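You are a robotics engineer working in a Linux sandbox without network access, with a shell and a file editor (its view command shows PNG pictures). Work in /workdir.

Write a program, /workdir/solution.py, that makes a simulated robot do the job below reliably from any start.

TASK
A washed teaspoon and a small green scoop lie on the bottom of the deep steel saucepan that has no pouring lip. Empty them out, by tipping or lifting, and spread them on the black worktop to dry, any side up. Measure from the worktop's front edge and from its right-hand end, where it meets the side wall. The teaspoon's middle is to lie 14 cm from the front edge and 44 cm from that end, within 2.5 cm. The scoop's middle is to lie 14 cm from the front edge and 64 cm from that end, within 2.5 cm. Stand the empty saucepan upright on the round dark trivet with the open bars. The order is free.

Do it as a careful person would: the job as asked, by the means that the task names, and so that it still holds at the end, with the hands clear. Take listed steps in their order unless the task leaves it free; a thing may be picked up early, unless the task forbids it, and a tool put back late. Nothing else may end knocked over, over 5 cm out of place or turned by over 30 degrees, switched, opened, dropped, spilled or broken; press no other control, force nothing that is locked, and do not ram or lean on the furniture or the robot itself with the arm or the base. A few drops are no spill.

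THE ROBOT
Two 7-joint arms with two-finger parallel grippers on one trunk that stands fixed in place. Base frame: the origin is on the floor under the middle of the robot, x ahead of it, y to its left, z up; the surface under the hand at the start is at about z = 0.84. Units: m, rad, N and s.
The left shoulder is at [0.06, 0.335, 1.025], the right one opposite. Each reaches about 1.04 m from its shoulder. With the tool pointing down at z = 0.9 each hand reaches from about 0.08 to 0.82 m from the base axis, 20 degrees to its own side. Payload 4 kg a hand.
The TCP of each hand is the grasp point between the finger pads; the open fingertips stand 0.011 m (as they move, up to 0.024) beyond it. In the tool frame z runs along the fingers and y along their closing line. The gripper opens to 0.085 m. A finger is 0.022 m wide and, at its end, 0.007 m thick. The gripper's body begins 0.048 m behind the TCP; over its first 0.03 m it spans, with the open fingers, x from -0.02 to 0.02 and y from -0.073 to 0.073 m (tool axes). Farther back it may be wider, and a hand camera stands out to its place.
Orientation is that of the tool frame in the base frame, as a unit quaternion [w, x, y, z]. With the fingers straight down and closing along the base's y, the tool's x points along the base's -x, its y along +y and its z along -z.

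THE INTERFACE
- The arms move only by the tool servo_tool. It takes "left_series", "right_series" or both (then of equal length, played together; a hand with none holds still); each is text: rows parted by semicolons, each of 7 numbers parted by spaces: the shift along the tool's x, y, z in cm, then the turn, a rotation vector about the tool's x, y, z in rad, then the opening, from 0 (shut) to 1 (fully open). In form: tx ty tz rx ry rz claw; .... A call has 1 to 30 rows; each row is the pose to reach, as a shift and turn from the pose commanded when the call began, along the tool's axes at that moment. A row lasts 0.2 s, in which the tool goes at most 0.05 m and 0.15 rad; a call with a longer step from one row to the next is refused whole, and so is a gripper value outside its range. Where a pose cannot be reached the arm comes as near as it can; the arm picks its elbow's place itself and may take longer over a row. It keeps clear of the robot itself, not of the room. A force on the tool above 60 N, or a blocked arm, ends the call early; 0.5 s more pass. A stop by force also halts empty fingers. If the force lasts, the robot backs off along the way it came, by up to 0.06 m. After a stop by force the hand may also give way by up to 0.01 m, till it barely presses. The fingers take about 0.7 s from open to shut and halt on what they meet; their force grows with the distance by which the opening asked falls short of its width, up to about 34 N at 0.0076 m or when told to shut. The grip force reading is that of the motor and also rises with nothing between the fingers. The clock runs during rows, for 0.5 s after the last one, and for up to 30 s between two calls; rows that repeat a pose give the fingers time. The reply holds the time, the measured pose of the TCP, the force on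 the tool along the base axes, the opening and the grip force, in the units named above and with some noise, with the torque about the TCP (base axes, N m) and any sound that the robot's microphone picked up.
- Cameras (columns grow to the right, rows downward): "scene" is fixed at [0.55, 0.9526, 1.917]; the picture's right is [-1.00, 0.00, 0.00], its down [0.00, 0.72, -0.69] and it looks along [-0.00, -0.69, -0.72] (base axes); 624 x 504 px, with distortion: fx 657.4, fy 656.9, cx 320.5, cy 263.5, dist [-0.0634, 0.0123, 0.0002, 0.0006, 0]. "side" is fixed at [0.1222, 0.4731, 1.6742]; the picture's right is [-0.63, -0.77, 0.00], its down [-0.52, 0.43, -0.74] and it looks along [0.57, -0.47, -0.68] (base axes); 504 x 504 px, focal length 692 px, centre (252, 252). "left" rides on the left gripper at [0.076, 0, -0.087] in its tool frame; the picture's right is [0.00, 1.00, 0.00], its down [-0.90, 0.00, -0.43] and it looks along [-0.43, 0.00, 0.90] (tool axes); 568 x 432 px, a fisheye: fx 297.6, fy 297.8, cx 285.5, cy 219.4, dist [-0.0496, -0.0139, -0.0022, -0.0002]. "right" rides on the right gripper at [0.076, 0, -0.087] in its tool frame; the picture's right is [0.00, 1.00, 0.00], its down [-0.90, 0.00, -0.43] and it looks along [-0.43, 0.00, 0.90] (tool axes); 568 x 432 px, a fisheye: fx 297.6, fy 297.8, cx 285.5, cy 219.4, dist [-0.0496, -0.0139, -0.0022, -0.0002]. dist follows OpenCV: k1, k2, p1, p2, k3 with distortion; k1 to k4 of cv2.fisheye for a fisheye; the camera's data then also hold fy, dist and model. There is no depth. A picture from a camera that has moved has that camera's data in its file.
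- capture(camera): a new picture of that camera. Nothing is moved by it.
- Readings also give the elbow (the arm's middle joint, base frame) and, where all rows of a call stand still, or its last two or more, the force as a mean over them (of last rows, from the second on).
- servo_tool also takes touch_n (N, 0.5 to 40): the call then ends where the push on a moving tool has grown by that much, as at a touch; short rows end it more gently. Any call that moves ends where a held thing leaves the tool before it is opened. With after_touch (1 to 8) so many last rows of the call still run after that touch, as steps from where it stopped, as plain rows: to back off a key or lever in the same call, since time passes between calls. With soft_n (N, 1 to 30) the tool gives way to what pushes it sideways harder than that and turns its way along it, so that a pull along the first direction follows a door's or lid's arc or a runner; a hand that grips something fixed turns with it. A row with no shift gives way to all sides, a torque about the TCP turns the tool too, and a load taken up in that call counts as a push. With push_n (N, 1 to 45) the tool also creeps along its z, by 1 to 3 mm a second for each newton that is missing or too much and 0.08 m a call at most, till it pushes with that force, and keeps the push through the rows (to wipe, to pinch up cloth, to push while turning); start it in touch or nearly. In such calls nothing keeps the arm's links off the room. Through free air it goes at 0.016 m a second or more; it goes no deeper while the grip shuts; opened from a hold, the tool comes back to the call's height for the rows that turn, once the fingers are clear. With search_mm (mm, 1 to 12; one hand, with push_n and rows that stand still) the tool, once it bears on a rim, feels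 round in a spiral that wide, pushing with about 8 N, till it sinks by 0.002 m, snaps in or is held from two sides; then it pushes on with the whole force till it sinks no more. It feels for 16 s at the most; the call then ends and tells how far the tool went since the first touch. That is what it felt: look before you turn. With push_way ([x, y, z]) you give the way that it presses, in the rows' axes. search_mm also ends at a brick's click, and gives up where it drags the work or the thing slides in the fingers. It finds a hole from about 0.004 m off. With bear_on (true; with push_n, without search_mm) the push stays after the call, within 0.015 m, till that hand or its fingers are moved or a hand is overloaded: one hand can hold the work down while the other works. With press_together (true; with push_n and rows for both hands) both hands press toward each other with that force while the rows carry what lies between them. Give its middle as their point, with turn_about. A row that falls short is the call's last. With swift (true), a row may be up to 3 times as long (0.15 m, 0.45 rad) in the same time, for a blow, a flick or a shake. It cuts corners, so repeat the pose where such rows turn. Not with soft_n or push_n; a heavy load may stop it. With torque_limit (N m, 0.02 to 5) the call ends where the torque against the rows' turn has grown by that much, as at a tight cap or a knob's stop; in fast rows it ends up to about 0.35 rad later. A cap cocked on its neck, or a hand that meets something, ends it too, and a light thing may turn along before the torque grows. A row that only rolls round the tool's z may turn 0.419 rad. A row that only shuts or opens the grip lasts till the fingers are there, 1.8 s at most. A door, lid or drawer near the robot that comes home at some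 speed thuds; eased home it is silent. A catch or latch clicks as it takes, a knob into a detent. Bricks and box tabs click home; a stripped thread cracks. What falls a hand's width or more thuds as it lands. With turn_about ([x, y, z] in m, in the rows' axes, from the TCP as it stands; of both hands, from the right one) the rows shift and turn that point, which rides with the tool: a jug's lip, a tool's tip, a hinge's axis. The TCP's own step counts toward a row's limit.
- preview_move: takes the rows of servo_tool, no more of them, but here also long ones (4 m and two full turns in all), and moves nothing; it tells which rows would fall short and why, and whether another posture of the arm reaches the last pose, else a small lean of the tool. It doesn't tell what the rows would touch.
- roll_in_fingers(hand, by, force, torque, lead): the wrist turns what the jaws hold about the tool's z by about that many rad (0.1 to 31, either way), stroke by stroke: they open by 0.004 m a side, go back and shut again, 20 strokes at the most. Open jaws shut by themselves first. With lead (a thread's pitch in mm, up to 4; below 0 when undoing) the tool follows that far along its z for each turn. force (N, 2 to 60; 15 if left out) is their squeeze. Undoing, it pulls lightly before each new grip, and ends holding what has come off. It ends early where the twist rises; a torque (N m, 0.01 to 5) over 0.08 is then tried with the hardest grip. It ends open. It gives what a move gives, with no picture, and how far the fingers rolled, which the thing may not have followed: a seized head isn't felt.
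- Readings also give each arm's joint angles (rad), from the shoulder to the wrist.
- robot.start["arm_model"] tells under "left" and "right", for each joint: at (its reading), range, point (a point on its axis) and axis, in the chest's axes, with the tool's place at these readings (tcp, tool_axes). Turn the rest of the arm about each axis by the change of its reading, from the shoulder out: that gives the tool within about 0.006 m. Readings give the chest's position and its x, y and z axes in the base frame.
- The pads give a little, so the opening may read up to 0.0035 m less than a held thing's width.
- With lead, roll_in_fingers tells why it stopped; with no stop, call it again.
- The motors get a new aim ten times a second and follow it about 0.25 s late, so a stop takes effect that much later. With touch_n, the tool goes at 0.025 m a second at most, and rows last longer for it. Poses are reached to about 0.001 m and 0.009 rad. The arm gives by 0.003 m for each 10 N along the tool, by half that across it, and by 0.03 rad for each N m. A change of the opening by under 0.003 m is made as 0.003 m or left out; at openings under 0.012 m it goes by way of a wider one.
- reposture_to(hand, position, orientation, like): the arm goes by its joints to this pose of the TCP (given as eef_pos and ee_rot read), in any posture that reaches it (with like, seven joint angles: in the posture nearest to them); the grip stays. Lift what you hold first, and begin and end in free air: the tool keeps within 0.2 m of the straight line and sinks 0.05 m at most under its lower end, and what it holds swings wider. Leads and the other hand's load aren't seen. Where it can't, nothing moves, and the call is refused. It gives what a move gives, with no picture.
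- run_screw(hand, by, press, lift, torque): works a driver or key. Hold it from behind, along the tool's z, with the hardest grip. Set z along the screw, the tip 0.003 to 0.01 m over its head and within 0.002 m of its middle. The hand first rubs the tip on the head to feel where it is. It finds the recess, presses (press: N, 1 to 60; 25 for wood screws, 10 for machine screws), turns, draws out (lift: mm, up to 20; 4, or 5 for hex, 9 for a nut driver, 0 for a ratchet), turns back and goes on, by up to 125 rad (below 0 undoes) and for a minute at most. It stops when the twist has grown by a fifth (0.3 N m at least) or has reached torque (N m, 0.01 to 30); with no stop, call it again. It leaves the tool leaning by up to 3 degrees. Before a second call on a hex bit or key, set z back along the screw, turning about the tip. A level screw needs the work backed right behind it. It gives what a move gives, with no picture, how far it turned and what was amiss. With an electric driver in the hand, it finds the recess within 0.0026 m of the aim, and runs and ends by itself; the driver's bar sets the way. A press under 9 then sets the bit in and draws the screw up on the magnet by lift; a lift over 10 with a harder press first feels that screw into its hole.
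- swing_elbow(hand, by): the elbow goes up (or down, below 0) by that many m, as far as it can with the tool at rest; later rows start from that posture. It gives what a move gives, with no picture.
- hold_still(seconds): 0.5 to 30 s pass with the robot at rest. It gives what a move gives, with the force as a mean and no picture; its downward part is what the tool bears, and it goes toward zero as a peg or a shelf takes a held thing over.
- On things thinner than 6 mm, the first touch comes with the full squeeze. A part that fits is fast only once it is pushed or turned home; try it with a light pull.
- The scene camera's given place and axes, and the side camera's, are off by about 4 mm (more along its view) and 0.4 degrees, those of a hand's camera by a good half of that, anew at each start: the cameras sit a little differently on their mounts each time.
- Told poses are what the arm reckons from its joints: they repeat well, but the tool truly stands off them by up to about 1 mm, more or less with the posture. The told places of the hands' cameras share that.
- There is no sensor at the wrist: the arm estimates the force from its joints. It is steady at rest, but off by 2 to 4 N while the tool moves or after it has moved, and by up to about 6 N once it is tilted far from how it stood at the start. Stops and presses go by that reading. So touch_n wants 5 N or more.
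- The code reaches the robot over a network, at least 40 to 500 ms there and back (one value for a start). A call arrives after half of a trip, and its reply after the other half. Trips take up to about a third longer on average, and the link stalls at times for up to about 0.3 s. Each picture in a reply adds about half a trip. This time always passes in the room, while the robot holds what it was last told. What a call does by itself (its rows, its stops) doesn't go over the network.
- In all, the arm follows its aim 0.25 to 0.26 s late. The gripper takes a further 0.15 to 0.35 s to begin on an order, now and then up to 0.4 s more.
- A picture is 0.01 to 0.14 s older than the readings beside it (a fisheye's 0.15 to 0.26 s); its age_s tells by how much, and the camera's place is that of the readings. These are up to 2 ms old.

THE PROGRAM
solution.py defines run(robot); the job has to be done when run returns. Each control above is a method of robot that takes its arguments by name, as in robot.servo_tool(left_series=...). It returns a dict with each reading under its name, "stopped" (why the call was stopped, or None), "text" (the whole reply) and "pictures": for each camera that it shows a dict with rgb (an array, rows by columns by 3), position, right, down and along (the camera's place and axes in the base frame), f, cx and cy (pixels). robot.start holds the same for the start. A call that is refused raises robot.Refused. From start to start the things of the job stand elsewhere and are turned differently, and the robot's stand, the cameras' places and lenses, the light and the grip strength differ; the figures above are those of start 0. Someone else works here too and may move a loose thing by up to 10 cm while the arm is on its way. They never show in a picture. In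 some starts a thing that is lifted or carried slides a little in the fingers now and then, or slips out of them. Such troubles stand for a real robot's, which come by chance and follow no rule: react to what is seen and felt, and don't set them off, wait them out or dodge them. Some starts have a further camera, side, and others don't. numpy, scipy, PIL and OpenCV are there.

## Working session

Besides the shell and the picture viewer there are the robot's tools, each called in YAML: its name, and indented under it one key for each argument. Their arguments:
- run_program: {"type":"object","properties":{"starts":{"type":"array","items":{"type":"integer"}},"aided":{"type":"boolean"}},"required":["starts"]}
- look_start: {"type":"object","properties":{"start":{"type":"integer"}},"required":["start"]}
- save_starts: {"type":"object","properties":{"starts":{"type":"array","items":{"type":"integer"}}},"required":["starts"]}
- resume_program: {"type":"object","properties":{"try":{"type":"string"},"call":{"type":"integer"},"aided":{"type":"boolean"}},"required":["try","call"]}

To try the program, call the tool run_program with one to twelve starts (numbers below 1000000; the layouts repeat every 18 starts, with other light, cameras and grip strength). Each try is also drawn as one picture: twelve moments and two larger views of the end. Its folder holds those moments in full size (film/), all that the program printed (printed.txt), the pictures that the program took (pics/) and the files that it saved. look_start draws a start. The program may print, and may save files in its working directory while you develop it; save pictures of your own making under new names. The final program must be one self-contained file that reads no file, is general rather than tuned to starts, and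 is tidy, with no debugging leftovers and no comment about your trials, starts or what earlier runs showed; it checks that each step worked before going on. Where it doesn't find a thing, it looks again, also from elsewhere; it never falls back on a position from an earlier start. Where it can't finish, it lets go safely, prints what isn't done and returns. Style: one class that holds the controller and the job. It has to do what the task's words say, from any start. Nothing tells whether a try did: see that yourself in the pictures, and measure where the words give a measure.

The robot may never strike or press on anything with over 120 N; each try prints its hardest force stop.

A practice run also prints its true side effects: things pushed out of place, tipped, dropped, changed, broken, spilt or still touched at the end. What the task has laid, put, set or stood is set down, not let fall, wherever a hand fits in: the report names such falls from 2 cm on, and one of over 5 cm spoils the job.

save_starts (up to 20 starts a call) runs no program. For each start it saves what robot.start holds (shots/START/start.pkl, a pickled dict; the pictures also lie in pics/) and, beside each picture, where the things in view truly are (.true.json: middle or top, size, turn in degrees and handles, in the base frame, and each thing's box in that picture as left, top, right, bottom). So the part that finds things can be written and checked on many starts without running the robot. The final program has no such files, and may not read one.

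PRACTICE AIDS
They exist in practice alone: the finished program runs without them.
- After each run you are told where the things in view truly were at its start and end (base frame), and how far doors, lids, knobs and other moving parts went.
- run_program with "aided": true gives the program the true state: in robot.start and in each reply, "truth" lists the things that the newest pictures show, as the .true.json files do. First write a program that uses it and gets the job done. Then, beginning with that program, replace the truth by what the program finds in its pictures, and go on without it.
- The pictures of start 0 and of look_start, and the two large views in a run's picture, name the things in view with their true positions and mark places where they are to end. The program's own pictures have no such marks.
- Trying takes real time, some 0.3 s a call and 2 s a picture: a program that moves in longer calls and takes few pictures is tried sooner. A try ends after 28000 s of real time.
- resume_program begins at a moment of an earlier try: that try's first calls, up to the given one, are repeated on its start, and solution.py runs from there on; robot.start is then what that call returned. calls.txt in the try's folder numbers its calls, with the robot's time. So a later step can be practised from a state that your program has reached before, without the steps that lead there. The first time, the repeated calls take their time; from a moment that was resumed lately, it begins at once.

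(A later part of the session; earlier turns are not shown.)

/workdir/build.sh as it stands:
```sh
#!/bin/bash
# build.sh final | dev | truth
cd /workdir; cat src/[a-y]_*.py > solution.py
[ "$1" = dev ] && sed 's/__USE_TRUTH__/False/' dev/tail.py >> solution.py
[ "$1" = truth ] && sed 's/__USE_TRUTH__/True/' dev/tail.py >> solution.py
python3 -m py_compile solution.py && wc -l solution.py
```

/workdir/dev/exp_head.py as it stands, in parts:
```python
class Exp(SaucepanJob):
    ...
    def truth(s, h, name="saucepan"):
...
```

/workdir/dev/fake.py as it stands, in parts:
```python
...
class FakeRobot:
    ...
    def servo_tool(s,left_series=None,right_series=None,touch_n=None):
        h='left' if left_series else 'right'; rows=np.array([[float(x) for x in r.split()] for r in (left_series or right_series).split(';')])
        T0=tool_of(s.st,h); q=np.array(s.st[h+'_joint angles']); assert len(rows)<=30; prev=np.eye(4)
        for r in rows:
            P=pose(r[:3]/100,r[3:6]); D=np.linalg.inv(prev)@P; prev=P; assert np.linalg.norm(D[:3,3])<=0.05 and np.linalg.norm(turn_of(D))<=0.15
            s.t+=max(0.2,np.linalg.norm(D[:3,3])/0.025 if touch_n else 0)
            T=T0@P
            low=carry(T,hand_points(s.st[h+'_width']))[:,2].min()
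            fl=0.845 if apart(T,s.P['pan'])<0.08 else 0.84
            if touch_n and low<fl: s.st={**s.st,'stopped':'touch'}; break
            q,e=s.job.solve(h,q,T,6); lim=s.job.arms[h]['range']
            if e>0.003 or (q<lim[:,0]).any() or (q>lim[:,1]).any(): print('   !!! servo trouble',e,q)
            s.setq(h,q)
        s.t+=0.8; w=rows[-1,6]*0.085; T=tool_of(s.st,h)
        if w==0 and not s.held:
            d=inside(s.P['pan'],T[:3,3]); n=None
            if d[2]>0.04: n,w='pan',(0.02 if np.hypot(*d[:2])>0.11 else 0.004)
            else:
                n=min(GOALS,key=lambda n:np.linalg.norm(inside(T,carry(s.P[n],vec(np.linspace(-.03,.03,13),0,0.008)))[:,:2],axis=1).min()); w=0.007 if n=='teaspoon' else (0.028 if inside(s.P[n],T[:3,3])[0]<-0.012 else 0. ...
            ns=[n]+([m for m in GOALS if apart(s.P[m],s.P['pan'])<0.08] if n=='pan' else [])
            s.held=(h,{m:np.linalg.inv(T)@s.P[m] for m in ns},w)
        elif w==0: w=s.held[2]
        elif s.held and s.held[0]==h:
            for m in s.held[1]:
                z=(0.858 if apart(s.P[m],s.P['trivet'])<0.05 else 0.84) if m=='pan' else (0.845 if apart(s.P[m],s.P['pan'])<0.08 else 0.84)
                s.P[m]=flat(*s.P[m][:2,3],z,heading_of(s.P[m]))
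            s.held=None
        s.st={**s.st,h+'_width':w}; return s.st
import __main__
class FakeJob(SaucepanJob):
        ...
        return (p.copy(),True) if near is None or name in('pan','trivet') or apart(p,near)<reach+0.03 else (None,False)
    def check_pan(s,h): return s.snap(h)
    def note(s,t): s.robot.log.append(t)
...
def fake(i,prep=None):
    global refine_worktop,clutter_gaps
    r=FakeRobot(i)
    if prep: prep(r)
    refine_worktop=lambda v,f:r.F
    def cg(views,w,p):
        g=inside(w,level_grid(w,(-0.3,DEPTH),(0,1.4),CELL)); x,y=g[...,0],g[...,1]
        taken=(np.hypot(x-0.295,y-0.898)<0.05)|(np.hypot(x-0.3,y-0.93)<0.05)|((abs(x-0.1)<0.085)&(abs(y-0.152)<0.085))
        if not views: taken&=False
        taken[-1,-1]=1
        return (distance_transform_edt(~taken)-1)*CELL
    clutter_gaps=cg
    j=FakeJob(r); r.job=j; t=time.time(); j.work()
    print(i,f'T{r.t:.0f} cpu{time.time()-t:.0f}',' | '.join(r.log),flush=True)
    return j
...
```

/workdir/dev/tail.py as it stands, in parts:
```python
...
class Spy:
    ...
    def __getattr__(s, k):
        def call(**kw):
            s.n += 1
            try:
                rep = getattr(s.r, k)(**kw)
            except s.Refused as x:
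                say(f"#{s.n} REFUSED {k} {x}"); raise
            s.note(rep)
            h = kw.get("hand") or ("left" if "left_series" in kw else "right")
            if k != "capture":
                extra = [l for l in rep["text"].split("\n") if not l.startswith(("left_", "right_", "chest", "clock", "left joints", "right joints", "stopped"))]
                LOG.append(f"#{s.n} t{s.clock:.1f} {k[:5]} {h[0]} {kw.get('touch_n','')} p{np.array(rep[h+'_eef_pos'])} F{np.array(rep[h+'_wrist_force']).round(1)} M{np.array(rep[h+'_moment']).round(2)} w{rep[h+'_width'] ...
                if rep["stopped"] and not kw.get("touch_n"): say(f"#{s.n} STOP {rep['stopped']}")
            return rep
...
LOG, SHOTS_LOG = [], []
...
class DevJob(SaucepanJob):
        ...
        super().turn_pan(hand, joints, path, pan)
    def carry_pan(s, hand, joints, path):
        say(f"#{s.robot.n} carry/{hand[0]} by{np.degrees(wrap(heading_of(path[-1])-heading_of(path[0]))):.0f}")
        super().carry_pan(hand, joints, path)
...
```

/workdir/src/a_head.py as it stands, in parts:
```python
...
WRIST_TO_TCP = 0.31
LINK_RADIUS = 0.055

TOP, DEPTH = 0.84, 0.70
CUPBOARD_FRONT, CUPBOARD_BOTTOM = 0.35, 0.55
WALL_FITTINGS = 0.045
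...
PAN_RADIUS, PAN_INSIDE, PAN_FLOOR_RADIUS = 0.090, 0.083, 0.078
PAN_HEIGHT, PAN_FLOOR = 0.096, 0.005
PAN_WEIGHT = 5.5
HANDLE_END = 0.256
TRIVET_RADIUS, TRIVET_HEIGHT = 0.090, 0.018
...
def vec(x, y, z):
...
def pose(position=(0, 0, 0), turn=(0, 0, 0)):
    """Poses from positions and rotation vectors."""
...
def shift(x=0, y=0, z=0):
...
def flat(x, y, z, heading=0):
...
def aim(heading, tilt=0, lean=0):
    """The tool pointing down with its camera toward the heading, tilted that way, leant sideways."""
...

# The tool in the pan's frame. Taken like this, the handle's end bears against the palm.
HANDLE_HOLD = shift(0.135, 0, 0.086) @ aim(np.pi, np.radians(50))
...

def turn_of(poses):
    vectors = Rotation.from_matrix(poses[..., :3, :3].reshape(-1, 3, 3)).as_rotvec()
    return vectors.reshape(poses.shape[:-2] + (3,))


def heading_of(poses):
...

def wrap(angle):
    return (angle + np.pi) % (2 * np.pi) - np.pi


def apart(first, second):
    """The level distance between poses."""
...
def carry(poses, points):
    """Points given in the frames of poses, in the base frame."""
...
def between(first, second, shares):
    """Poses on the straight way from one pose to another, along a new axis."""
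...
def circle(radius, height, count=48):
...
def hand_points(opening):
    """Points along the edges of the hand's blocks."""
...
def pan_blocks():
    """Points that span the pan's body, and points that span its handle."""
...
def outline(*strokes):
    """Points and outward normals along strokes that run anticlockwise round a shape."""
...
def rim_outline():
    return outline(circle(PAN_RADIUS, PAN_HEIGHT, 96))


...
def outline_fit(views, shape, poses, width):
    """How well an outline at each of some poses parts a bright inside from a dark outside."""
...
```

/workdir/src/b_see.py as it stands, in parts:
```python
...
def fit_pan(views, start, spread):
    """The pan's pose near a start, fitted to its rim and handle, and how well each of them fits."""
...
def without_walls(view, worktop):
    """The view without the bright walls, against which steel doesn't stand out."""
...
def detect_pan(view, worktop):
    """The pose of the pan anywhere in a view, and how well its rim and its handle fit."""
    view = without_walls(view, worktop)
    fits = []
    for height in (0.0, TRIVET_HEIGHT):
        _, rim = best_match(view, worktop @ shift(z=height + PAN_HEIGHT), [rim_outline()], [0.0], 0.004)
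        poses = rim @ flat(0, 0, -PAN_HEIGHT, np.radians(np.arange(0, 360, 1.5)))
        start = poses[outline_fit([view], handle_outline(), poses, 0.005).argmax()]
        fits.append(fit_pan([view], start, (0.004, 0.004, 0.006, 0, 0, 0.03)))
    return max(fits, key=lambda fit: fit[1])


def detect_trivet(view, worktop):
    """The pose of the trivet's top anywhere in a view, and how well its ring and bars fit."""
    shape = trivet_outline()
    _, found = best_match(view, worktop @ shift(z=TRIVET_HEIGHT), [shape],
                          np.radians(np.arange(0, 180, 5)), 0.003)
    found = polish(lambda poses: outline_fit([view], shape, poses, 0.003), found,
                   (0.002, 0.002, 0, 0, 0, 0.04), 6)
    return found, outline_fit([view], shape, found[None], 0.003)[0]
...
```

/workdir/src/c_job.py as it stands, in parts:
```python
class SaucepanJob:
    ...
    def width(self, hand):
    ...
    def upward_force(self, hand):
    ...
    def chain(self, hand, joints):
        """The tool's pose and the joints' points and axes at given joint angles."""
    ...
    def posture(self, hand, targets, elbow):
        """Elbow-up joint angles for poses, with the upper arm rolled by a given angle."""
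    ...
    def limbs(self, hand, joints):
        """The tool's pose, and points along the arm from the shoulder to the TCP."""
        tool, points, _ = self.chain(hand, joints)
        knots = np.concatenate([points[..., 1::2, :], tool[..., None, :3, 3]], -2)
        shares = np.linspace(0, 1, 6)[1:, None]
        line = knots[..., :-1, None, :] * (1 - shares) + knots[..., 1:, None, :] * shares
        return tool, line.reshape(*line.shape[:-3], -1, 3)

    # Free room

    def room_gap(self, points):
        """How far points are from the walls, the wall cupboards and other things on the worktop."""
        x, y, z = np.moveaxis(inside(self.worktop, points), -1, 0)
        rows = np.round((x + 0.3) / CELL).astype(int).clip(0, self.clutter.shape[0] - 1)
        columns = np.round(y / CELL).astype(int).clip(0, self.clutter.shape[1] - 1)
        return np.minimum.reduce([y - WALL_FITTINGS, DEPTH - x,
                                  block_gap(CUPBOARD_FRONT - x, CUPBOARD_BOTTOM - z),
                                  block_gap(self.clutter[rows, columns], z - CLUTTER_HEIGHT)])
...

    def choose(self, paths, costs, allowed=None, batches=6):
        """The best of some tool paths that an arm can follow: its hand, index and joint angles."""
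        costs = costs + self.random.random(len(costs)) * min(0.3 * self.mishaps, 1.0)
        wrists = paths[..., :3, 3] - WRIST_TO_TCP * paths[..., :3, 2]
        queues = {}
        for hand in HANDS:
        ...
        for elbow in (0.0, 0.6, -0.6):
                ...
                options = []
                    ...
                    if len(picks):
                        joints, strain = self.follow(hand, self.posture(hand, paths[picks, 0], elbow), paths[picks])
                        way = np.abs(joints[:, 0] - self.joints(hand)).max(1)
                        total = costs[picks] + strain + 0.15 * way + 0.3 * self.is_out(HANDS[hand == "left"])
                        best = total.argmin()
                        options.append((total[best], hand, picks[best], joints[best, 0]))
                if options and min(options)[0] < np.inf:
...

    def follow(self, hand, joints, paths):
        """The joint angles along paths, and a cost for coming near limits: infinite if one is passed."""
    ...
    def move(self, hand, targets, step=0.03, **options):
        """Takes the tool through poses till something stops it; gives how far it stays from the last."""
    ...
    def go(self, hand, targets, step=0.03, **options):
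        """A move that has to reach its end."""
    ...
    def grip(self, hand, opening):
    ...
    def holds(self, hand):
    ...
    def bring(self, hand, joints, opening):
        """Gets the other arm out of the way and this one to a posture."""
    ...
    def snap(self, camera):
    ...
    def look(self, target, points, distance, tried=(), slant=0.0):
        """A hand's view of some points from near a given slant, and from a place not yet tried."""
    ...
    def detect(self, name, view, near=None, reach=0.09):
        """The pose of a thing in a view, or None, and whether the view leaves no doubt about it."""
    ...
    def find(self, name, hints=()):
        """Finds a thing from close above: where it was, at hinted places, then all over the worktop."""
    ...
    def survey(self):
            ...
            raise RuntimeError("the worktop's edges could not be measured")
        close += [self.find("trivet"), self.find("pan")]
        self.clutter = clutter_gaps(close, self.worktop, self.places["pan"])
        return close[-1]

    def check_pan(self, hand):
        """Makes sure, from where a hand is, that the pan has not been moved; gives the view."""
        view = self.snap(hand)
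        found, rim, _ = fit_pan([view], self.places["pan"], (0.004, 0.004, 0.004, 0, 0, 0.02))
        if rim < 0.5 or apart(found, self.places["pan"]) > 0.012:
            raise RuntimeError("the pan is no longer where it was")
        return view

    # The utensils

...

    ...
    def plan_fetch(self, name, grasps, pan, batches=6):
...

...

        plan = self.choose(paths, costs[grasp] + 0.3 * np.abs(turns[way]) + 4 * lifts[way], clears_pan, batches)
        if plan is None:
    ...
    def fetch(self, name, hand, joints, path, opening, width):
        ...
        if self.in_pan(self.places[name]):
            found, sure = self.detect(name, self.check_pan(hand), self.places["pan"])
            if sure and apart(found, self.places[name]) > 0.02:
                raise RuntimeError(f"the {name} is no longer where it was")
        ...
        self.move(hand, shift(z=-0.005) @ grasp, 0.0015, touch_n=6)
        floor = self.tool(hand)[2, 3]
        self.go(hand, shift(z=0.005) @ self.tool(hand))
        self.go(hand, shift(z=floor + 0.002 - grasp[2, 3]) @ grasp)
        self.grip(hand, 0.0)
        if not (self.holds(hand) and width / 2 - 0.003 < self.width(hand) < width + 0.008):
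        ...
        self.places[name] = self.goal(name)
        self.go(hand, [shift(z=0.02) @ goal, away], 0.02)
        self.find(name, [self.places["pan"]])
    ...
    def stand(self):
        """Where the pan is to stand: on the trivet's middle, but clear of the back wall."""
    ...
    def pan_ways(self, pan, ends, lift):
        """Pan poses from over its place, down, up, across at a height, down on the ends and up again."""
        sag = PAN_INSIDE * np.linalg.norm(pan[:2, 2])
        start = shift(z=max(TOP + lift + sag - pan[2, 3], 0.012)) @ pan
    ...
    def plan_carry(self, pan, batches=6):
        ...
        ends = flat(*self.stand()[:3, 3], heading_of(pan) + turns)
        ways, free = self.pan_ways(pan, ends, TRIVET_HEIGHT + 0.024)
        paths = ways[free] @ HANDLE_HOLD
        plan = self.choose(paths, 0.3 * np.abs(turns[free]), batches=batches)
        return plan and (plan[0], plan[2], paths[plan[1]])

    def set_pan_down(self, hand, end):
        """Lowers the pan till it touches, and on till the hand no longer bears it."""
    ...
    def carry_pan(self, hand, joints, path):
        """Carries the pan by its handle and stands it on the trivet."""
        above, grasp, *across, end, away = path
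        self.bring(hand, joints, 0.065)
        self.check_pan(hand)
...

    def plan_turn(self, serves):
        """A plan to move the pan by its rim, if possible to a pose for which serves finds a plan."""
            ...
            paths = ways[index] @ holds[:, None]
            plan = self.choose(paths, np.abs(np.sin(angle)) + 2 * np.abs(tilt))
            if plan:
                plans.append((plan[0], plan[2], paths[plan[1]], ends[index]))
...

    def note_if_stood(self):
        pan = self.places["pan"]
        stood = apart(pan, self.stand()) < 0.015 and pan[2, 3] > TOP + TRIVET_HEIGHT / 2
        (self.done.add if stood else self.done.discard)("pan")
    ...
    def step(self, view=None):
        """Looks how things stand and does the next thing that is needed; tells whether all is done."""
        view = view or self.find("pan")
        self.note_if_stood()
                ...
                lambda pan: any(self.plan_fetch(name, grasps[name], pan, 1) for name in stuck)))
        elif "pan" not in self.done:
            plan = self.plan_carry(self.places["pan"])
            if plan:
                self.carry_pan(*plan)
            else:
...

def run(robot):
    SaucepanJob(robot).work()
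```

```bash
cd /workdir; cat > dev/ed.py <<'E'
A,B,C,T='/workdir/src/a_head.py','/workdir/src/b_see.py','/workdir/src/c_job.py','/workdir/dev/tail.py'
def sub(f,a,b,n=1):
    s=open(f).read(); assert s.count(a)>=1,(f,a); open(f,'w').write(s.replace(a,b) if n==0 else s.replace(a,b,n))
def between_(f,a,b,new):
    s=open(f).read(); i=s.index(a); j=s.index(b,i); open(f,'w').write(s[:i]+new+s[j:])
E
python3 - <<'E'
exec(open('/workdir/dev/ed.py').read())
sub(A,'PAN_HEIGHT, PAN_FLOOR = 0.096, 0.005\n','RIM_RADIUS, PAN_HEIGHT, PAN_FLOOR = 0.0878, 0.096, 0.005\n')
sub(A,'LINK_RADIUS = 0.055\n','''LINK_RADIUS = 0.055
# The masses borne at the elbow, the wrist, the TCP and the pan, and the kg m that a shoulder holds.
MASSES, SHOULDER_LIMIT = (1.99, 1.97, 1.07, 0.65), 3.45
''')
sub(A,'outline(circle(PAN_RADIUS, PAN_HEIGHT, 96))','outline(circle(RIM_RADIUS, PAN_HEIGHT, 96))')
between_(A,"# The tool in the pan's frame.","def turn_of",'''# The tool in the pan's frame. Taken like this, the handle's end bears against the hand's body.
HANDLE_HOLD = shift(0.135, 0, 0.076) @ aim(np.pi, np.radians(45))
HANDLE_BEARING = np.array([0.235, 0.0, 0.095])
RIM_HOLD = (0.0845, 0.0, 0.065)


def sagging(angle):
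    """How a pan turns, in its own frame, when its handle slides down between the fingers."""
    return pose(HANDLE_BEARING, vec(0, -angle, 0)) @ pose(-HANDLE_BEARING)


''')
sub(A,'''def wrap(angle):''','''def tilt_of(poses):
    return np.arcsin(np.linalg.norm(poses[..., :2, 2], axis=-1).clip(0, 1))


def wrap(angle):''')
sub(B,'''        fits.append(fit_pan([view], start, (0.004, 0.004, 0.006, 0, 0, 0.03)))
    return max(fits, key=lambda fit: fit[1])
''','''        fits.append(fit_pan([view], start, (0.004, 0.004, 0.006, 0, 0, 0.03)))
    level = max(fits, key=lambda fit: fit[1])
    tilted = fit_pan([view], level[0], (0.004, 0.004, 0.004, 0.1, 0.1, 0.03))
    return tilted if sum(tilted[1:]) > sum(level[1:]) + 0.1 else level


def measure_sag(view, pan):
    """The angle by which a pan that is held by its handle hangs below a given pose."""
    angles = np.radians(np.arange(-3, 18, 0.25))
    return angles[outline_fit([view], rim_outline(), pan @ sagging(angles), 0.003).argmax()]
''')
# planner: shoulder load
sub(C,'def choose(self, paths, costs, allowed=None, batches=6):','def choose(self, paths, costs, allowed=None, pans=None, batches=6):')
sub(C,'''                        joints, strain = self.follow(hand, self.posture(hand, paths[picks, 0], elbow), paths[picks])
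''','''                        joints, strain = self.follow(hand, self.posture(hand, paths[picks, 0], elbow), paths[picks])
                        if pans is not None:
                            moment = self.moment(hand, joints, pans[picks]).max(1)
                            strain += np.where(moment < SHOULDER_LIMIT, 3 * (moment - SHOULDER_LIMIT + 0.2).clip(0), np.inf)
''')
sub(C,'''    # Free room
''','''    def moment(self, hand, joints, pans):
        """The load on the shoulder, in kg m, of an arm that bears the pan."""
        tool, points, _ = self.chain(hand, joints)
        places = np.stack([points[..., 3, :], points[..., 5, :], tool[..., :3, 3], pans[..., :3, 3]], -2)
        return np.linalg.norm((places - points[..., 1:2, :])[..., :2], axis=-1) @ MASSES

    # Free room
''')
sub(C,'clears_pan, batches)','clears_pan, batches=batches)')
sub(C,'''        plan = self.choose(paths, 0.3 * np.abs(turns[free]), batches=batches)
        return plan and (plan[0], plan[2], paths[plan[1]])
''','''        plan = self.choose(paths, 0.3 * np.abs(turns[free]), pans=ways[free], batches=batches)
        return plan and (plan[0], plan[2], ways[free][plan[1]])
''')
sub(C,'''            plan = self.choose(paths, np.abs(np.sin(angle)) + 2 * np.abs(tilt))
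''','''            plan = self.choose(paths, np.abs(np.sin(angle)) + 2 * np.abs(tilt),
                               pans=np.broadcast_to(ways[index], paths.shape))
''')
sub(C,'TRIVET_HEIGHT + 0.024)','TRIVET_HEIGHT + 0.026)')
sub(C,'sag = PAN_INSIDE * np.linalg.norm(pan[:2, 2])','sag = PAN_INSIDE * tilt_of(pan)')
# looking
sub(C,'''        close += [self.find("trivet"), self.find("pan")]
''','''        close += [self.find("trivet"), self.find_pan()]
''')
between_(C,'    def check_pan(self, hand):','    # The utensils','''    def find_pan(self):
        """Finds the pan; by the trivet, where it may stand raised or aslant, from two sides."""
        views = [self.find("pan")]
        pan = self.places["pan"]
        if apart(pan, self.places["trivet"]) < PAN_RADIUS + TRIVET_RADIUS + 0.02 or pan[2, 3] > TOP + 0.008:
            views.append(self.look(pan[:3, 3], carry(pan, np.vstack(pan_blocks())[::4]), 0.33, views, 0.7))
            pan = fit_pan([without_walls(view, self.worktop) for view in views], pan,
                          (0.004, 0.004, 0.004, 0.08, 0.08, 0.03))[0]
            for view in views:
                self.spot_trivet(view, pan)
        if len(views) == 1 or tilt_of(pan) < 0.06:
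            pan = flat(*pan[:2, 3], TOP + TRIVET_HEIGHT * (pan[2, 3] > TOP + TRIVET_HEIGHT / 2), heading_of(pan))
        self.places["pan"] = pan
        return views[0]

    def spot_trivet(self, view, pan):
        """Follows the trivet if a view shows it moved; tells whether the view shows it at all."""
        self.places["pan"] = pan
        found, sure = self.detect("trivet", view)
        if sure and apart(found, self.places["trivet"]) > 0.015:
            self.places["trivet"] = found
        return sure

    def check_pan(self, view):
        """Makes sure that the pan has not been moved; gives its pose as a view shows it."""
        found, rim, _ = fit_pan([without_walls(view, self.worktop)], self.places["pan"],
                                (0.004, 0.004, 0.003, 0, 0, 0.02))
        if rim < 0.5 or apart(found, self.places["pan"]) > 0.012:
            raise RuntimeError("the pan is no longer where it was")
        return found

''')
sub(C,'''            found, sure = self.detect(name, self.check_pan(hand), self.places["pan"])
''','''            view = self.snap(hand)
            self.check_pan(view)
            found, sure = self.detect(name, view, self.places["pan"])
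''')
sub(C,'''        floor = self.tool(hand)[2, 3]
        self.go(hand, shift(z=0.005) @ self.tool(hand))
        self.go(hand, shift(z=floor + 0.002 - grasp[2, 3]) @ grasp)
''','''        # The fingertips are to end on the floor when shut, though they swing and may stand aslant.
        lowest = [carry(grasp, hand_points(span))[:, 2].min() for span in (opening, width)]
        height = self.tool(hand)[2, 3] + max(lowest[0] - lowest[1] + 0.0005, -0.0015)
        self.go(hand, shift(z=0.005) @ self.tool(hand))
        self.go(hand, shift(z=height - grasp[2, 3]) @ grasp)
''')
sub(C,'self.go(hand, [shift(z=0.02) @ goal, away], 0.02)','self.move(hand, [shift(z=0.02) @ goal, away], 0.02)')
between_(C,'    def set_pan_down(self','    def plan_turn(','''    def set_pan_down(self, hand, end, opening):
        """Lowers the pan till it touches and on till the hand no longer bears it, then leaves it."""
        if not self.holds(hand):
            raise RuntimeError("the pan slipped out")
        hanging = self.upward_force(hand)
        self.move(hand, shift(z=-0.003) @ end, 0.002, touch_n=7)
        for _ in range(6):
            if self.upward_force(hand) < hanging + PAN_WEIGHT:
                self.go(hand, shift(z=-0.003) @ self.tool(hand))
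        self.grip(hand, opening)
        self.move(hand, shift(z=0.07) @ self.tool(hand), 0.015)

    def carry_pan(self, hand, joints, way):
        """Carries the pan by its handle toward the trivet, watching both, and sets it down."""
        above, start, lifted, *_, over, _, _ = way
        self.bring(hand, joints, 0.065)
        self.check_pan(self.snap(hand))
        self.go(hand, [above, start] @ HANDLE_HOLD, 0.005, touch_n=8)
        seen = np.linalg.inv(self.tool(hand)) @ self.check_pan(self.snap(hand))
        self.grip(hand, 0.0)
        if not 0.014 < self.width(hand) < 0.03:
            self.grip(hand, 0.065)
            raise RuntimeError("the fingers missed the pan's handle")
        pan, hold = lifted, HANDLE_HOLD
        self.go(hand, pan @ hold, 0.006)
        for _ in range(20):
            view = self.snap(hand)
            sag = measure_sag(without_walls(view, self.worktop), self.tool(hand) @ seen)
            hold = sagging(-sag) @ HANDLE_HOLD
            self.spot_trivet(view, self.tool(hand) @ np.linalg.inv(hold))
            stop = flat(*self.stand()[:2, 3], over[2, 3], heading_of(over))
            if np.abs(self.tool(hand) - pan @ hold).max() > 0.02:
                self.go(hand, pan @ hold, 0.006)
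            if np.allclose(pan, stop) or (sag > 0.1 and apart(pan, stop) > PAN_RADIUS + TRIVET_RADIUS + 0.02):
                break
            legs = np.ceil(max(apart(pan, stop) / 0.06, np.linalg.norm(turn_of(np.linalg.inv(pan) @ stop)) / 0.35, 1))
            pan = between(pan, stop, [1 / legs])[0]
            self.go(hand, pan @ hold, 0.012)
        self.places["pan"] = flat(*pan[:2, 3], TOP + TRIVET_HEIGHT * np.allclose(pan, stop), heading_of(pan))
        self.set_pan_down(hand, self.places["pan"] @ hold, 0.065)

''')
between_(C,'''        above, grasp, *across, end, away = path
        self.bring(hand, joints, 0.036)''','    def note_if_stood','''        above, grasp, *across, end, _ = path
        self.bring(hand, joints, 0.036)
        self.check_pan(self.snap(hand))
        self.go(hand, [above, grasp], 0.005, touch_n=8)
        self.check_pan(self.snap(hand))
        self.grip(hand, 0.0)
        if not (self.holds(hand) and self.width(hand) < 0.011):
            self.grip(hand, 0.036)
            raise RuntimeError("the fingers missed the pan's rim")
        self.go(hand, across[0], 0.006)
        self.go(hand, across[1:], 0.015)
        self.places["pan"] = pan
        self.set_pan_down(hand, end, 0.036)

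''')
sub(C,'apart(pan, self.stand()) < 0.015 and pan[2, 3] > TOP + TRIVET_HEIGHT / 2','apart(pan, self.stand()) < 0.02 and pan[2, 3] > TOP + TRIVET_HEIGHT / 2 and tilt_of(pan) < 0.06')
sub(C,'view = view or self.find("pan")','view = view or self.find_pan()')
sub(C,'''        elif "pan" not in self.done:
''','''        elif "pan" not in self.done:
            if self.places["pan"][2, 3] == TOP and not self.spot_trivet(view, self.places["pan"]):
                self.find("trivet")
''')
sub(T,'''    def carry_pan(s, hand, joints, path):''','''    def check_pan(s, view):
        found, rim, h = fit_pan([without_walls(view, s.worktop)], s.places["pan"], (0.004, 0.004, 0.003, 0, 0, 0.02))
        LOG.append(f"   detect check #{view['n']} {rim:.2f} {1000*apart(found, s.places['pan']):.0f}"); return super().check_pan(view)
    def find_pan(s):
        v = super().find_pan(); t = s.robot.truth.get("saucepan"); p = s.places["pan"]
        if t: LOG.append(f"   detect PAN z{p[2,3]:.3f} tilt{np.degrees(tilt_of(p)):.0f}/{t['tilt']}")
        return v
    def carry_pan(s, hand, joints, path):''')
sub(T,'''def run(robot):''','''_measure_sag = measure_sag
def measure_sag(view, pan):
    a = _measure_sag(view, pan); t = SHOTS_LOG[-1]["truth"].get("saucepan", {})
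    LOG.append(f"   detect sag {np.degrees(a):.1f} t{t.get('tilt')} f{t.get('foot_top_z', [0])[0]}"); return a


def run(robot):''')
sub(T,"w{rep[h+'_width']}","w{rep[h+'_width']} g{rep[h+'_grip_force']}")
F='/workdir/dev/fake.py'
sub(F,"def check_pan(s,h): return s.snap(h)","def check_pan(s,v): return s.places['pan']")
sub(F,"    global refine_worktop,clutter_gaps\n","    global refine_worktop,clutter_gaps,measure_sag,fit_pan\n    measure_sag=lambda v,p:0.0\n    fit_pan=lambda v,p,s:(p,1,1)\n")
sub(F,"s.st={**s.st,h+'_width':w}; return s.st","s.st={**s.st,h+'_width':w,h+'_wrist_force':[0,0,-6 if s.held and 'pan' in s.held[1] and s.P['pan'][2,3]>(0.859 if apart(s.P['pan'],s.P['trivet'])<0.05 else 0.841) else 0]}; return s.st")
E
./build.sh dev; (python3 dev/fake.py 0 1 2 3 4 5 6 7 8 > /tmp/f1 2>&1 &  python3 dev/fake.py 9 10 11 12 13 14 15 16 17 > /tmp/f2 2>&1; wait); cat /tmp/f1 /tmp/f2 | grep -v "All is" | cut -c1-230
```

```text
1342 solution.py
0 T177 cpu5 teaspoon/l tilt6 ln-6 o25 w7 gap12 | scoop/l tilt12 ln12 o46 w28 gap7 | turn/l at-170 tilt12 by-147 sh[0. 0.] | carry/r by-16
1 T177 cpu4 teaspoon/l tilt12 ln-12 o25 w7 gap11 | turn/l at-130 tilt0 by-133 sh[0. 0.] | scoop/l tilt19 ln-18 o46 w28 gap14 | carry/r by-32
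2 T186 cpu5 teaspoon/l tilt13 ln-12 o25 w7 gap12 | turn/l at-150 tilt0 by-133 sh[-0.04  0.  ] | scoop/l tilt19 ln-18 o46 w28 gap14 | carry/r by-40
3 T182 cpu5 teaspoon/l tilt6 ln-6 o25 w7 gap12 | turn/l at-170 tilt12 by-147 sh[0. 0.] | scoop/l tilt19 ln-18 o46 w28 gap14 | carry/r by-24
4 T180 cpu5 teaspoon/l tilt13 ln-12 o25 w7 gap12 | turn/l at-150 tilt0 by-133 sh[-0.04  0.  ] | scoop/l tilt19 ln-18 o46 w28 gap14 | carry/l by-48
5 T181 cpu4 teaspoon/l tilt13 ln-12 o25 w7 gap12 | turn/l at-170 tilt12 by-133 sh[0. 0.] | scoop/l tilt19 ln-18 o46 w28 gap14 | carry/r by-8
6 T181 cpu4 teaspoon/l tilt12 ln-12 o25 w7 gap11 | turn/l at-130 tilt0 by-133 sh[0. 0.] | scoop/l tilt19 ln-18 o46 w28 gap14 | carry/r by-24
7 T179 cpu5 teaspoon/l tilt13 ln-12 o25 w7 gap12 | turn/l at-170 tilt12 by-133 sh[0. 0.] | scoop/l tilt19 ln-18 o46 w28 gap14 | carry/l by-48
8 T182 cpu5 teaspoon/l tilt12 ln-12 o25 w7 gap11 | turn/l at-170 tilt12 by-133 sh[0. 0.] | scoop/l tilt19 ln-18 o46 w28 gap14 | carry/r by-24
9 T175 cpu4 teaspoon/l tilt6 ln-6 o25 w7 gap12 | scoop/l tilt12 ln12 o46 w28 gap7 | turn/l at-170 tilt12 by-147 sh[0. 0.] | carry/r by-32
10 T183 cpu4 teaspoon/l tilt6 ln-6 o25 w7 gap12 | scoop/l tilt12 ln12 o46 w28 gap7 | turn/l at-170 tilt12 by-147 sh[0. 0.] | carry/r by-32
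11 T179 cpu5 teaspoon/l tilt6 ln-6 o25 w7 gap12 | scoop/l tilt12 ln12 o46 w28 gap7 | turn/l at-170 tilt12 by-147 sh[0. 0.] | carry/r by-24
12 T180 cpu4 teaspoon/l tilt12 ln-12 o25 w7 gap11 | turn/l at-130 tilt0 by-133 sh[0. 0.] | scoop/l tilt19 ln-18 o46 w28 gap14 | carry/r by-16
13 T184 cpu6 teaspoon/r tilt8 ln6 o25 w7 gap13 | scoop/r tilt22 ln-11 o42 w12 gap11 | turn/l at170 tilt0 by-133 sh[0. 0.] | carry/l by-56
14 T182 cpu5 teaspoon/l tilt13 ln-12 o25 w7 gap12 | turn/l at-170 tilt12 by-133 sh[0. 0.] | scoop/l tilt19 ln-18 o46 w28 gap14 | carry/r by-16
15 T181 cpu5 teaspoon/l tilt6 ln-6 o25 w7 gap12 | scoop/l tilt12 ln12 o46 w28 gap7 | turn/l at-170 tilt12 by-147 sh[0. 0.] | carry/l by-40
16 T186 cpu5 teaspoon/r tilt6 ln-6 o25 w7 gap12 | scoop/r tilt12 ln12 o58 w28 gap9 | turn/r at-50 tilt0 by-147 sh[0. 0.] | carry/r by-24
17 T182 cpu4 teaspoon/l tilt6 ln-6 o25 w7 gap12 | scoop/l tilt12 ln12 o46 w28 gap7 | turn/l at-170 tilt12 by-147 sh[0. 0.] | carry/r by-32
```

run_program:
  starts: [1,3,6,10]
  aided: true

```text
start 1: the program ran to its end; ended at 235 s after 101 calls; force stops 0; side effects: none; picture: runs/018_start1/film.png
truly, at the start (base frame, m): teaspoon middle [0.76, 0.15, 0.852], turned -90.0 degrees; black stone worktop top [0.74, 0.4, 0.84], turned -90.0 degrees; measuring scoop middle [0.71, 0.176, 0.854], turned -90.0 degrees; saucepan middle [0.823, 0.15, 0.889], turned 0.0 degrees; trivet middle [0.991, -0.166, 0.849], turned -34.0 degrees; kettle plug middle [0.526, -0.457, 1.028], turned 180.0 degrees; dish cloth middle [0.503, -0.338, 0.843], its own corners [[0.419, -0.248, 0.843], [0.413, -0.417, 0.843], [0.582, -0.424, 0.844], [0.587, -0.255, 0.843]], 100% lying open; side wall socket switch middle [0.572, -0.467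, 1.04], turned to 0.0 degrees (shut 0.0, open 10.0); jar lid middle [0.695, 0.408, 0.943], turned -90.0 degrees; kettle base middle [0.67, -0.365, 0.852], turned -28.0 degrees; milk powder jar middle [0.695, 0.408, 0.894], turned -90.0 degrees
truly, at the end (base frame, m): teaspoon middle [0.534, -0.053, 0.847], turned -91.0 degrees; black stone worktop top [0.74, 0.4, 0.84], turned -90.0 degrees; measuring scoop middle [0.53, 0.152, 0.849], turned 139.0 degrees; saucepan middle [0.91, -0.183, 0.907], turned -166.0 degrees; trivet middle [0.991, -0.166, 0.849], turned -34.0 degrees; kettle plug middle [0.526, -0.457, 1.028], turned 180.0 degrees; side wall socket switch middle [0.572, -0.467, 1.04], turned to 0.0 degrees (shut 0.0, open 10.0); dish cloth middle [0.503, -0.338, 0.843], its own corners [[0.419, -0.248, 0.843], [0.413, -0.417, 0.843], [0.582, -0.424, 0.844], [0.587, -0.255, 0.843]], 100% lying open; kettle base middle [0.67, -0.365, 0.852], turned -28.0 degrees; jar lid middle [0.695, 0.408, 0.943], turned -90.0 degrees; kettle cord middle [0.684, -0.459, 0.864]
truly, parts that move: side wall socket switch turns from 0 (shut) to 10 (open) degrees: 0 at the start, 0 to 0 on the way, 0 at the end; top drawer slides from 0 (shut) to 567 (open) mm: 0 at the start, 0 to 0 on the way, 0 at the end; second drawer slides from 0 (shut) to 567 (open) mm: 0 at the start, 0 to 0 on the way, 0 at the end; left food cupboard door turns from 0 (shut) to 108 (open) degrees: 0 at the start, 0 to 0 on the way, 0 at the end
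All is in place.

start 3: the program ran to its end; ended at 297 s after 121 calls; force stops 0; side effects: none; picture: runs/018_start3/film.png
truly, at the start (base frame, m): teaspoon middle [0.71, 0.1, 0.852], turned -90.0 degrees; black stone worktop top [0.69, 0.35, 0.84], turned -90.0 degrees; measuring scoop middle [0.66, 0.126, 0.854], turned -90.0 degrees; saucepan middle [0.773, 0.1, 0.889], turned 0.0 degrees; trivet middle [0.856, -0.252, 0.849], turned -155.0 degrees; kettle plug middle [0.476, -0.507, 1.028], turned 180.0 degrees; dish cloth middle [0.453, -0.388, 0.843], its own corners [[0.369, -0.298, 0.843], [0.363, -0.467, 0.843], [0.532, -0.474, 0.844], [0.537, -0.305, 0.843]], 100% lying open; side wall socket switch middle [0.522, -0.517, 1.04], turned to 0.0 degrees (shut 0.0, open 10.0); kettle base middle [0.62, -0.415, 0.852], turned -28.0 degrees; jar lid middle [0.645, 0.358, 0.943], turned -90.0 degrees
truly, at the end (base frame, m): teaspoon middle [0.486, -0.103, 0.847], turned -91.0 degrees; black stone worktop top [0.69, 0.35, 0.84], turned -90.0 degrees; measuring scoop middle [0.479, 0.105, 0.849], turned 121.0 degrees; saucepan middle [0.776, -0.267, 0.907], turned -167.0 degrees; trivet middle [0.856, -0.252, 0.849], turned -155.0 degrees; kettle plug middle [0.476, -0.507, 1.028], turned 180.0 degrees; side wall socket switch middle [0.522, -0.517, 1.04], turned to 0.0 degrees (shut 0.0, open 10.0); dish cloth middle [0.453, -0.388, 0.843], its own corners [[0.369, -0.298, 0.843], [0.363, -0.467, 0.843], [0.532, -0.474, 0.844], [0.537, -0.305, 0.843]], 100% lying open; jar lid middle [0.645, 0.358, 0.943], turned -90.0 degrees; kettle base middle [0.62, -0.415, 0.852], turned -28.0 degrees; kettle cord middle [0.634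, -0.509, 0.864]; milk powder jar middle [0.645, 0.358, 0.894], turned -90.0 degrees
truly, parts that move: side wall socket switch turns from 0 (shut) to 10 (open) degrees: 0 at the start, 0 to 0 on the way, 0 at the end; top drawer slides from 0 (shut) to 567 (open) mm: 0 at the start, 0 to 0 on the way, 0 at the end; second drawer slides from 0 (shut) to 567 (open) mm: 0 at the start, 0 to 0 on the way, 0 at the end; left food cupboard door turns from 0 (shut) to 108 (open) degrees: 0 at the start, 0 to 0 on the way, 0 at the end
Looking again: the right hand stopped short (stopped in row 4 (right hand): the held thing left the tool; the commanded pose is now the measured one).
All is in place.

start 6: the program ran to its end; ended at 419 s after 198 calls; force stops 0; side effects: none; picture: runs/018_start6/film.png
truly, at the start (base frame, m): teaspoon middle [0.76, 0.15, 0.852], turned -90.0 degrees; black stone worktop top [0.74, 0.4, 0.84], turned -90.0 degrees; measuring scoop middle [0.71, 0.176, 0.854], turned -90.0 degrees; saucepan middle [0.823, 0.15, 0.889], turned 0.0 degrees; trivet middle [0.992, -0.082, 0.849], turned 152.0 degrees; kettle plug middle [0.526, -0.457, 1.028], turned 180.0 degrees; dish cloth middle [0.503, -0.338, 0.843], its own corners [[0.419, -0.248, 0.843], [0.413, -0.417, 0.843], [0.582, -0.424, 0.844], [0.587, -0.255, 0.843]], 100% lying open; side wall socket switch middle [0.572, -0.467, 1.04], turned to 0.0 degrees (shut 0.0, open 10.0)
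truly, at the end (base frame, m): teaspoon middle [0.546, -0.041, 0.847], turned -93.0 degrees; black stone worktop top [0.74, 0.4, 0.84], turned -90.0 degrees; measuring scoop middle [0.546, 0.162, 0.849], turned -160.0 degrees; saucepan middle [0.905, -0.087, 0.907], turned -177.0 degrees; trivet middle [0.992, -0.082, 0.849], turned 152.0 degrees; kettle plug middle [0.526, -0.457, 1.028], turned 180.0 degrees; side wall socket switch middle [0.572, -0.467, 1.04], turned to 0.0 degrees (shut 0.0, open 10.0); dish cloth middle [0.503, -0.338, 0.843], its own corners [[0.419, -0.248, 0.843], [0.413, -0.417, 0.843], [0.582, -0.424, 0.844], [0.587, -0.255, 0.843]], 100% lying open; jar lid middle [0.695, 0.408, 0.943], turned -90.0 degrees; kettle base middle [0.67, -0.365, 0.852], turned -28.0 degrees; kettle cord middle [0.684, -0.459, 0.864]
truly, parts that move: side wall socket switch turns from 0 (shut) to 10 (open) degrees: 0 at the start, 0 to 0 on the way, 0 at the end; top drawer slides from 0 (shut) to 567 (open) mm: 0 at the start, 0 to 0 on the way, 0 at the end; left food cupboard door turns from 0 (shut) to 108 (open) degrees: 0 at the start, 0 to 0 on the way, 0 at the end; second drawer slides from 0 (shut) to 567 (open) mm: 0 at the start, 0 to 0 on the way, 0 at the end
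Looking again: the pan is no longer where it was.
Looking again: the pan is no longer where it was.
Looking again: the pan is no longer where it was.
Looking again: the pan is no longer where it was.
Looking again: the pan is no longer where it was.
All is in place.

start 10: the program ran to its end; ended at 276 s after 111 calls; force stops 0; side effects: none; picture: runs/018_start10/film.png
truly, at the start (base frame, m): teaspoon middle [0.71, 0.15, 0.852], turned -90.0 degrees; black stone worktop top [0.69, 0.4, 0.84], turned -90.0 degrees; measuring scoop middle [0.66, 0.176, 0.854], turned -90.0 degrees; saucepan middle [0.773, 0.15, 0.889], turned 0.0 degrees; trivet middle [0.96, -0.186, 0.849], turned -3.0 degrees; kettle plug middle [0.476, -0.457, 1.028], turned 180.0 degrees; dish cloth middle [0.453, -0.338, 0.843], its own corners [[0.369, -0.248, 0.843], [0.363, -0.417, 0.843], [0.532, -0.424, 0.844], [0.537, -0.255, 0.843]], 100% lying open; side wall socket switch middle [0.522, -0.467, 1.04], turned to 0.0 degrees (shut 0.0, open 10.0); jar lid middle [0.645, 0.408, 0.943], turned -90.0 degrees; kettle base middle [0.62, -0.365, 0.852], turned -28.0 degrees; milk powder jar middle [0.645, 0.408, 0.894], turned -90.0 degrees; kettle cord middle [0.634, -0.459, 0.864]
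truly, at the end (base frame, m): teaspoon middle [0.489, -0.045, 0.847], turned -91.0 degrees; black stone worktop top [0.69, 0.4, 0.84], turned -90.0 degrees; measuring scoop middle [0.493, 0.156, 0.849], turned -95.0 degrees; saucepan middle [0.87, -0.183, 0.907], turned 178.0 degrees; trivet middle [0.96, -0.186, 0.849], turned -3.0 degrees; kettle plug middle [0.476, -0.457, 1.028], turned 180.0 degrees; side wall socket switch middle [0.522, -0.467, 1.04], turned to 0.0 degrees (shut 0.0, open 10.0); dish cloth middle [0.453, -0.338, 0.843], its own corners [[0.369, -0.248, 0.843], [0.363, -0.417, 0.843], [0.532, -0.424, 0.844], [0.537, -0.255, 0.843]], 100% lying open; jar lid middle [0.645, 0.408, 0.943], turned -90.0 degrees; kettle base middle [0.62, -0.365, 0.852], turned -28.0 degrees; kettle cord middle [0.634, -0.459, 0.864]; milk powder jar middle [0.645, 0.408, 0.894], turned -90.0 degrees
truly, parts that move: side wall socket switch turns from 0 (shut) to 10 (open) degrees: 0 at the start, 0 to 0 on the way, 0 at the end; top drawer slides from 0 (shut) to 567 (open) mm: 0 at the start, 0 to 0 on the way, 0 at the end; left food cupboard door turns from 0 (shut) to 108 (open) degrees: 0 at the start, 0 to 0 on the way, 0 at the end; second drawer slides from 0 (shut) to 567 (open) mm: 0 at the start, 0 to 0 on the way, 0 at the end
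All is in place.
```

```bash
cd /workdir; cat > dev/lg.py <<'E'
import sys,re
# lg.py run [from to] : compact log
f=f'/workdir/runs/{sys.argv[1]}/log.txt'; a,b=(int(sys.argv[2]),int(sys.argv[3])) if len(sys.argv)>3 else (None,None)
n=0
for l in open(f):
    l=l.rstrip(); m=re.match(r'(> )?#(\d+)',l)
    if m: n=int(m.group(2))
    l=re.sub(r'\s+',' ',l).replace('[ ','[').replace(' ]',']')
    if a is None:
        if l.startswith(('>','LET')): print(l[:110])
        elif l.startswith(' detect') and '#None' not in l:
            l=re.sub(r'\[[^\]]*\] sure ','',l,count=1)[8:].replace('True err ','').replace('False err','?').replace('. ',' ').replace('.]',']').replace('-0 ','0 ').replace('teaspoon','sp').replace('scoop','sc').replace('trivet','tr').replace('None sure ? None','-').replace('check','ck')
            print(l,end='; ')
    elif a<=n<=b: print(l[:250])
print()
E
for s in 1 3 6 10; do echo == $s; python3 dev/lg.py 018_start$s; done
```

```text
== 1
tr #5 [-3 3 0 178]; pan #7 [-1 3 -1 0]; PAN z0.840 tilt0/0; sp #7 [5 0 0 0]; sc #7 [5 1 0 0]; > #7 fetch teaspoon/l tilt12 ln-12 o25 w7 gap11
ck #11 0.97 6; sp #11 [-1 -3 0 0]; sp #24 [1 -1 1 3]; pan #26 [1 1 -2 -0]; PAN z0.840 tilt0/0; sc #26 [1 -1 0 0]; > #26 turn/l at-170 tilt12 by-133 to[0.741 0.151]
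ck #29 0.97 6; ck #31 0.67 3; pan #43 [-2 0 -1 -0]; PAN z0.840 tilt0/0; sc #43 [2 3 0 1]; > #43 fetch scoop/l tilt19 ln-18 o46 w28 gap13
ck #46 0.97 1; sc #46 [0 4 0 1]; sc #59 [0 2 0 1]; pan #61 [-2 -1 -2 0]; PAN z0.840 tilt0/0; tr #61 -; tr #64 [-2 3 0 178]; > #64 carry/r by-32
ck #67 0.97 3; ck #69 0.92 3; sag 1.2 t2 f0.875; tr #72 -; sag 1.0 t0 f0.885; tr #74 [-4 3 0 179]; sag 1.0 t1 f0.884; tr #76 [-4 3 0 179]; sag 1.2 t1 f0.882; tr #78 [-4 3 0 -180]; sag 1.0 t0 f0.886; tr #80 [-4 4 0 179]; sag 1.0 t1 f0.883; tr #82 [-1 3 0 -179]; sag 1.8 t0 f0.885; tr #84 -; sag 2.5 t0 f0.885; tr #86 -; pan #94 [-1 -3 -1 0]; tr #94 -; tr #96 -; PAN z0.858 tilt0/0; sp #98 [-1 -1 1 3]; sc #100 [2 4 0 0]; 
== 3
tr #5 [0 -2 0 -179]; pan #7 [0 2 -1 -0]; PAN z0.840 tilt0/0; sp #7 [4 -1 0 0]; sc #7 [2 0 0 -0]; > #7 fetch teaspoon/l tilt6 ln-6 o25 w7 gap10
ck #13 0.97 5; sp #13 [-5 2 0 0]; sp #26 [-2 2 0 0]; pan #28 [-1 -2 7 -0]; PAN z0.840 tilt0/0; sc #28 [-3 1 0 -0]; > #28 turn/l at-170 tilt12 by-147 to[0.689 0.098]
ck #31 0.98 4; ck #33 0.57 6; pan #45 [1 3 7 0]; PAN z0.840 tilt0/0; sc #45 [3 1 0 0]; > #45 fetch scoop/l tilt19 ln-18 o46 w28 gap12
ck #48 0.96 3; sc #48 [-1 -2 0 1]; sc #61 [1 0 0 -1]; pan #63 [1 3 7 -0]; PAN z0.840 tilt0/0; tr #63 -; tr #66 [-1 -3 0 -180]; > #66 carry/r by-40
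ck #69 0.97 3; ck #71 0.95 3; sag 1.2 t2 f0.875; tr #74 ? [1 -5 0 -180]; > #75 STOP stopped in row 4 (right hand): the held thing left the tool; the commanded pose is now the measured
LET GO the right hand stopped short (stopped in row 4 (right hand): the held thing left the tool; the commande
pan #81 [0 1 8 1]; tr #81 -; tr #83 -; PAN z0.848 tilt7/0; > #83 carry/r by-16
ck #89 0.52 5; ck #91 0.51 3; sag 1.0 t1 f0.882; tr #94 [0 -5 0 180]; sag 1.2 t1 f0.887; tr #96 [0 -6 0 -180]; sag 1.0 t2 f0.882; tr #98 [0 -5 0 -179]; sag 3.2 t3 f0.873; tr #100 [0 -4 0 -179]; sag 3.7 t0 f0.884; tr #103 [0 -4 0 -179]; sag 4.0 t1 f0.885; tr #105 -; sag 4.0 t2 f0.882; tr #107 -; pan #114 [0 -4 0 1]; tr #114 -; tr #116 -; PAN z0.858 tilt0/0; sp #118 [0 0 0 0]; sc #120 [1 1 0 -1]; 
== 6
tr #5 [0 4 0 -0]; pan #8 [0 0 6 -0]; PAN z0.840 tilt0/0; sp #8 [-1 -1 0 0]; sc #8 [-1 0 0 0]; > #8 fetch teaspoon/l tilt12 ln-12 o25 w7 gap11
ck #11 0.97 2; sp #11 [-1 1 0 0]; sp #24 [-1 -1 0 -3]; pan #26 [0 0 5 -0]; PAN z0.840 tilt0/0; sc #26 [-1 1 0 -0]; > #26 turn/l at-130 tilt0 by-133 to[0.74 0.15]
ck #29 0.93 3; ck #31 0.43 4; LET GO the pan is no longer where it was
pan #37 [0 0 5 -1]; PAN z0.840 tilt0/0; sc #37 [-1 0 0 -1]; > #37 turn/l at-130 tilt0 by-133 to[0.74 0.15]
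ck #40 0.93 4; ck #42 0.40 1; LET GO the pan is no longer where it was
pan #48 [0 0 6 -1]; PAN z0.840 tilt0/0; sc #48 [-1 1 0 -1]; > #48 turn/l at-130 tilt0 by-133 to[0.74 0.15]
ck #51 0.92 3; ck #53 0.42 4; LET GO the pan is no longer where it was
pan #59 [0 0 6 -0]; PAN z0.840 tilt0/0; sc #59 [0 1 0 -0]; > #59 turn/l at-130 tilt0 by-133 to[0.74 0.15]
ck #62 0.92 3; ck #64 0.38 2; LET GO the pan is no longer where it was
pan #70 [0 0 5 -0]; PAN z0.840 tilt0/0; sc #70 [-1 1 0 -1]; > #70 turn/l at-130 tilt0 by-133 to[0.74 0.15]
ck #73 0.92 3; ck #75 0.41 4; LET GO the pan is no longer where it was
pan #81 [0 0 5 -1]; PAN z0.840 tilt0/0; sc #81 [-1 0 0 -1]; > #81 turn/l at-170 tilt12 by-133 to[0.74 0.15]
ck #84 0.97 2; ck #86 0.55 3; pan #98 [-1 -1 6 -0]; PAN z0.840 tilt0/0; sc #98 [2 1 0 -2]; > #98 fetch scoop/l tilt19 ln-18 o46 w28 gap13
ck #101 0.96 2; sc #101 [-1 1 0 -1]; sc #114 [1 -1 0 -3]; pan #116 [-1 0 5 1]; PAN z0.840 tilt0/0; tr #116 [-2 2 0 0]; > #116 carry/r by-16
ck #120 0.97 4; ck #122 0.96 5; sag 0.5 t1 f0.88; tr #125 [0 1 0 0]; sag 0.5 t1 f0.884; tr #127 [0 0 0 -0]; sag 0.8 t0 f0.885; tr #129 [-1 2 0 0]; sag 0.8 t1 f0.883; tr #131 [0 2 0 1]; sag 0.5 t0 f0.884; tr #133 [-1 2 0 -2]; sag 0.8 t0 f0.883; tr #135 -; sag 0.8 t0 f0.883; tr #137 -; pan #144 [3 4 0 1]; tr #144 -; tr #146 -; PAN z0.859 tilt4/0; > #146 carry/r by-16
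ck #151 0.92 1; ck #153 0.87 5; sag 1.0 t3 f0.875; tr #156 -; sag 0.5 t2 f0.882; tr #158 -; pan #166 [3 2 0 1]; tr #166 -; tr #169 -; PAN z0.857 tilt4/0; > #169 carry/r by-16
ck #173 0.92 2; ck #175 0.88 5; sag 0.5 t3 f0.877; tr #178 -; sag 3.5 t2 f0.872; tr #180 -; pan #189 [1 4 -2 -1]; tr #189 -; tr #193 -; PAN z0.858 tilt0/0; sp #195 [-2 1 0 -3]; sc #197 [0 -3 0 -1]; 
== 10
tr #5 [-1 2 0 179]; pan #10 [-1 1 2 -1]; PAN z0.840 tilt0/0; sp #10 [-2 0 0 0]; sc #10 [0 1 0 -0]; > #10 fetch teaspoon/l tilt6 ln-6 o25 w7 gap12
ck #13 0.97 2; sp #13 [4 -1 0 0]; sp #26 [4 -1 0 3]; pan #28 [-1 1 1 -0]; PAN z0.840 tilt0/0; sc #28 [1 1 0 -0]; > #28 fetch scoop/l tilt12 ln12 o58 w28 gap8
ck #33 0.96 2; sc #33 [2 2 0 -0]; sc #46 [1 0 0 0]; pan #48 [-1 1 1 -1]; PAN z0.840 tilt0/0; tr #48 -; tr #51 [0 2 0 -180]; > #51 turn/l at-170 tilt12 by-147 to[0.689 0.151]
ck #55 0.97 2; ck #57 0.58 1; pan #68 [0 0 2 -1]; PAN z0.840 tilt0/0; tr #68 -; tr #71 [-1 1 0 -180]; > #71 carry/r by-32
ck #74 0.97 1; ck #76 0.93 1; sag 0.8 t1 f0.877; tr #79 -; sag 0.8 t0 f0.884; tr #81 [-1 5 0 179]; sag 0.5 t0 f0.884; tr #83 [0 4 0 180]; sag 0.8 t1 f0.883; tr #85 [0 5 0 179]; sag 0.2 t1 f0.881; tr #87 [-1 4 0 179]; sag 0.5 t1 f0.882; tr #89 [0 3 0 180]; sag 0.0 t1 f0.882; tr #91 -; sag 1.8 t1 f0.88; tr #93 -; sag 1.8 t1 f0.886; tr #95 -; pan #103 [0 -1 -2 1]; tr #103 -; tr #106 -; PAN z0.858 tilt0/0; sp #108 [1 -1 0 3]; sc #110 [0 -1 0 0]; 
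```

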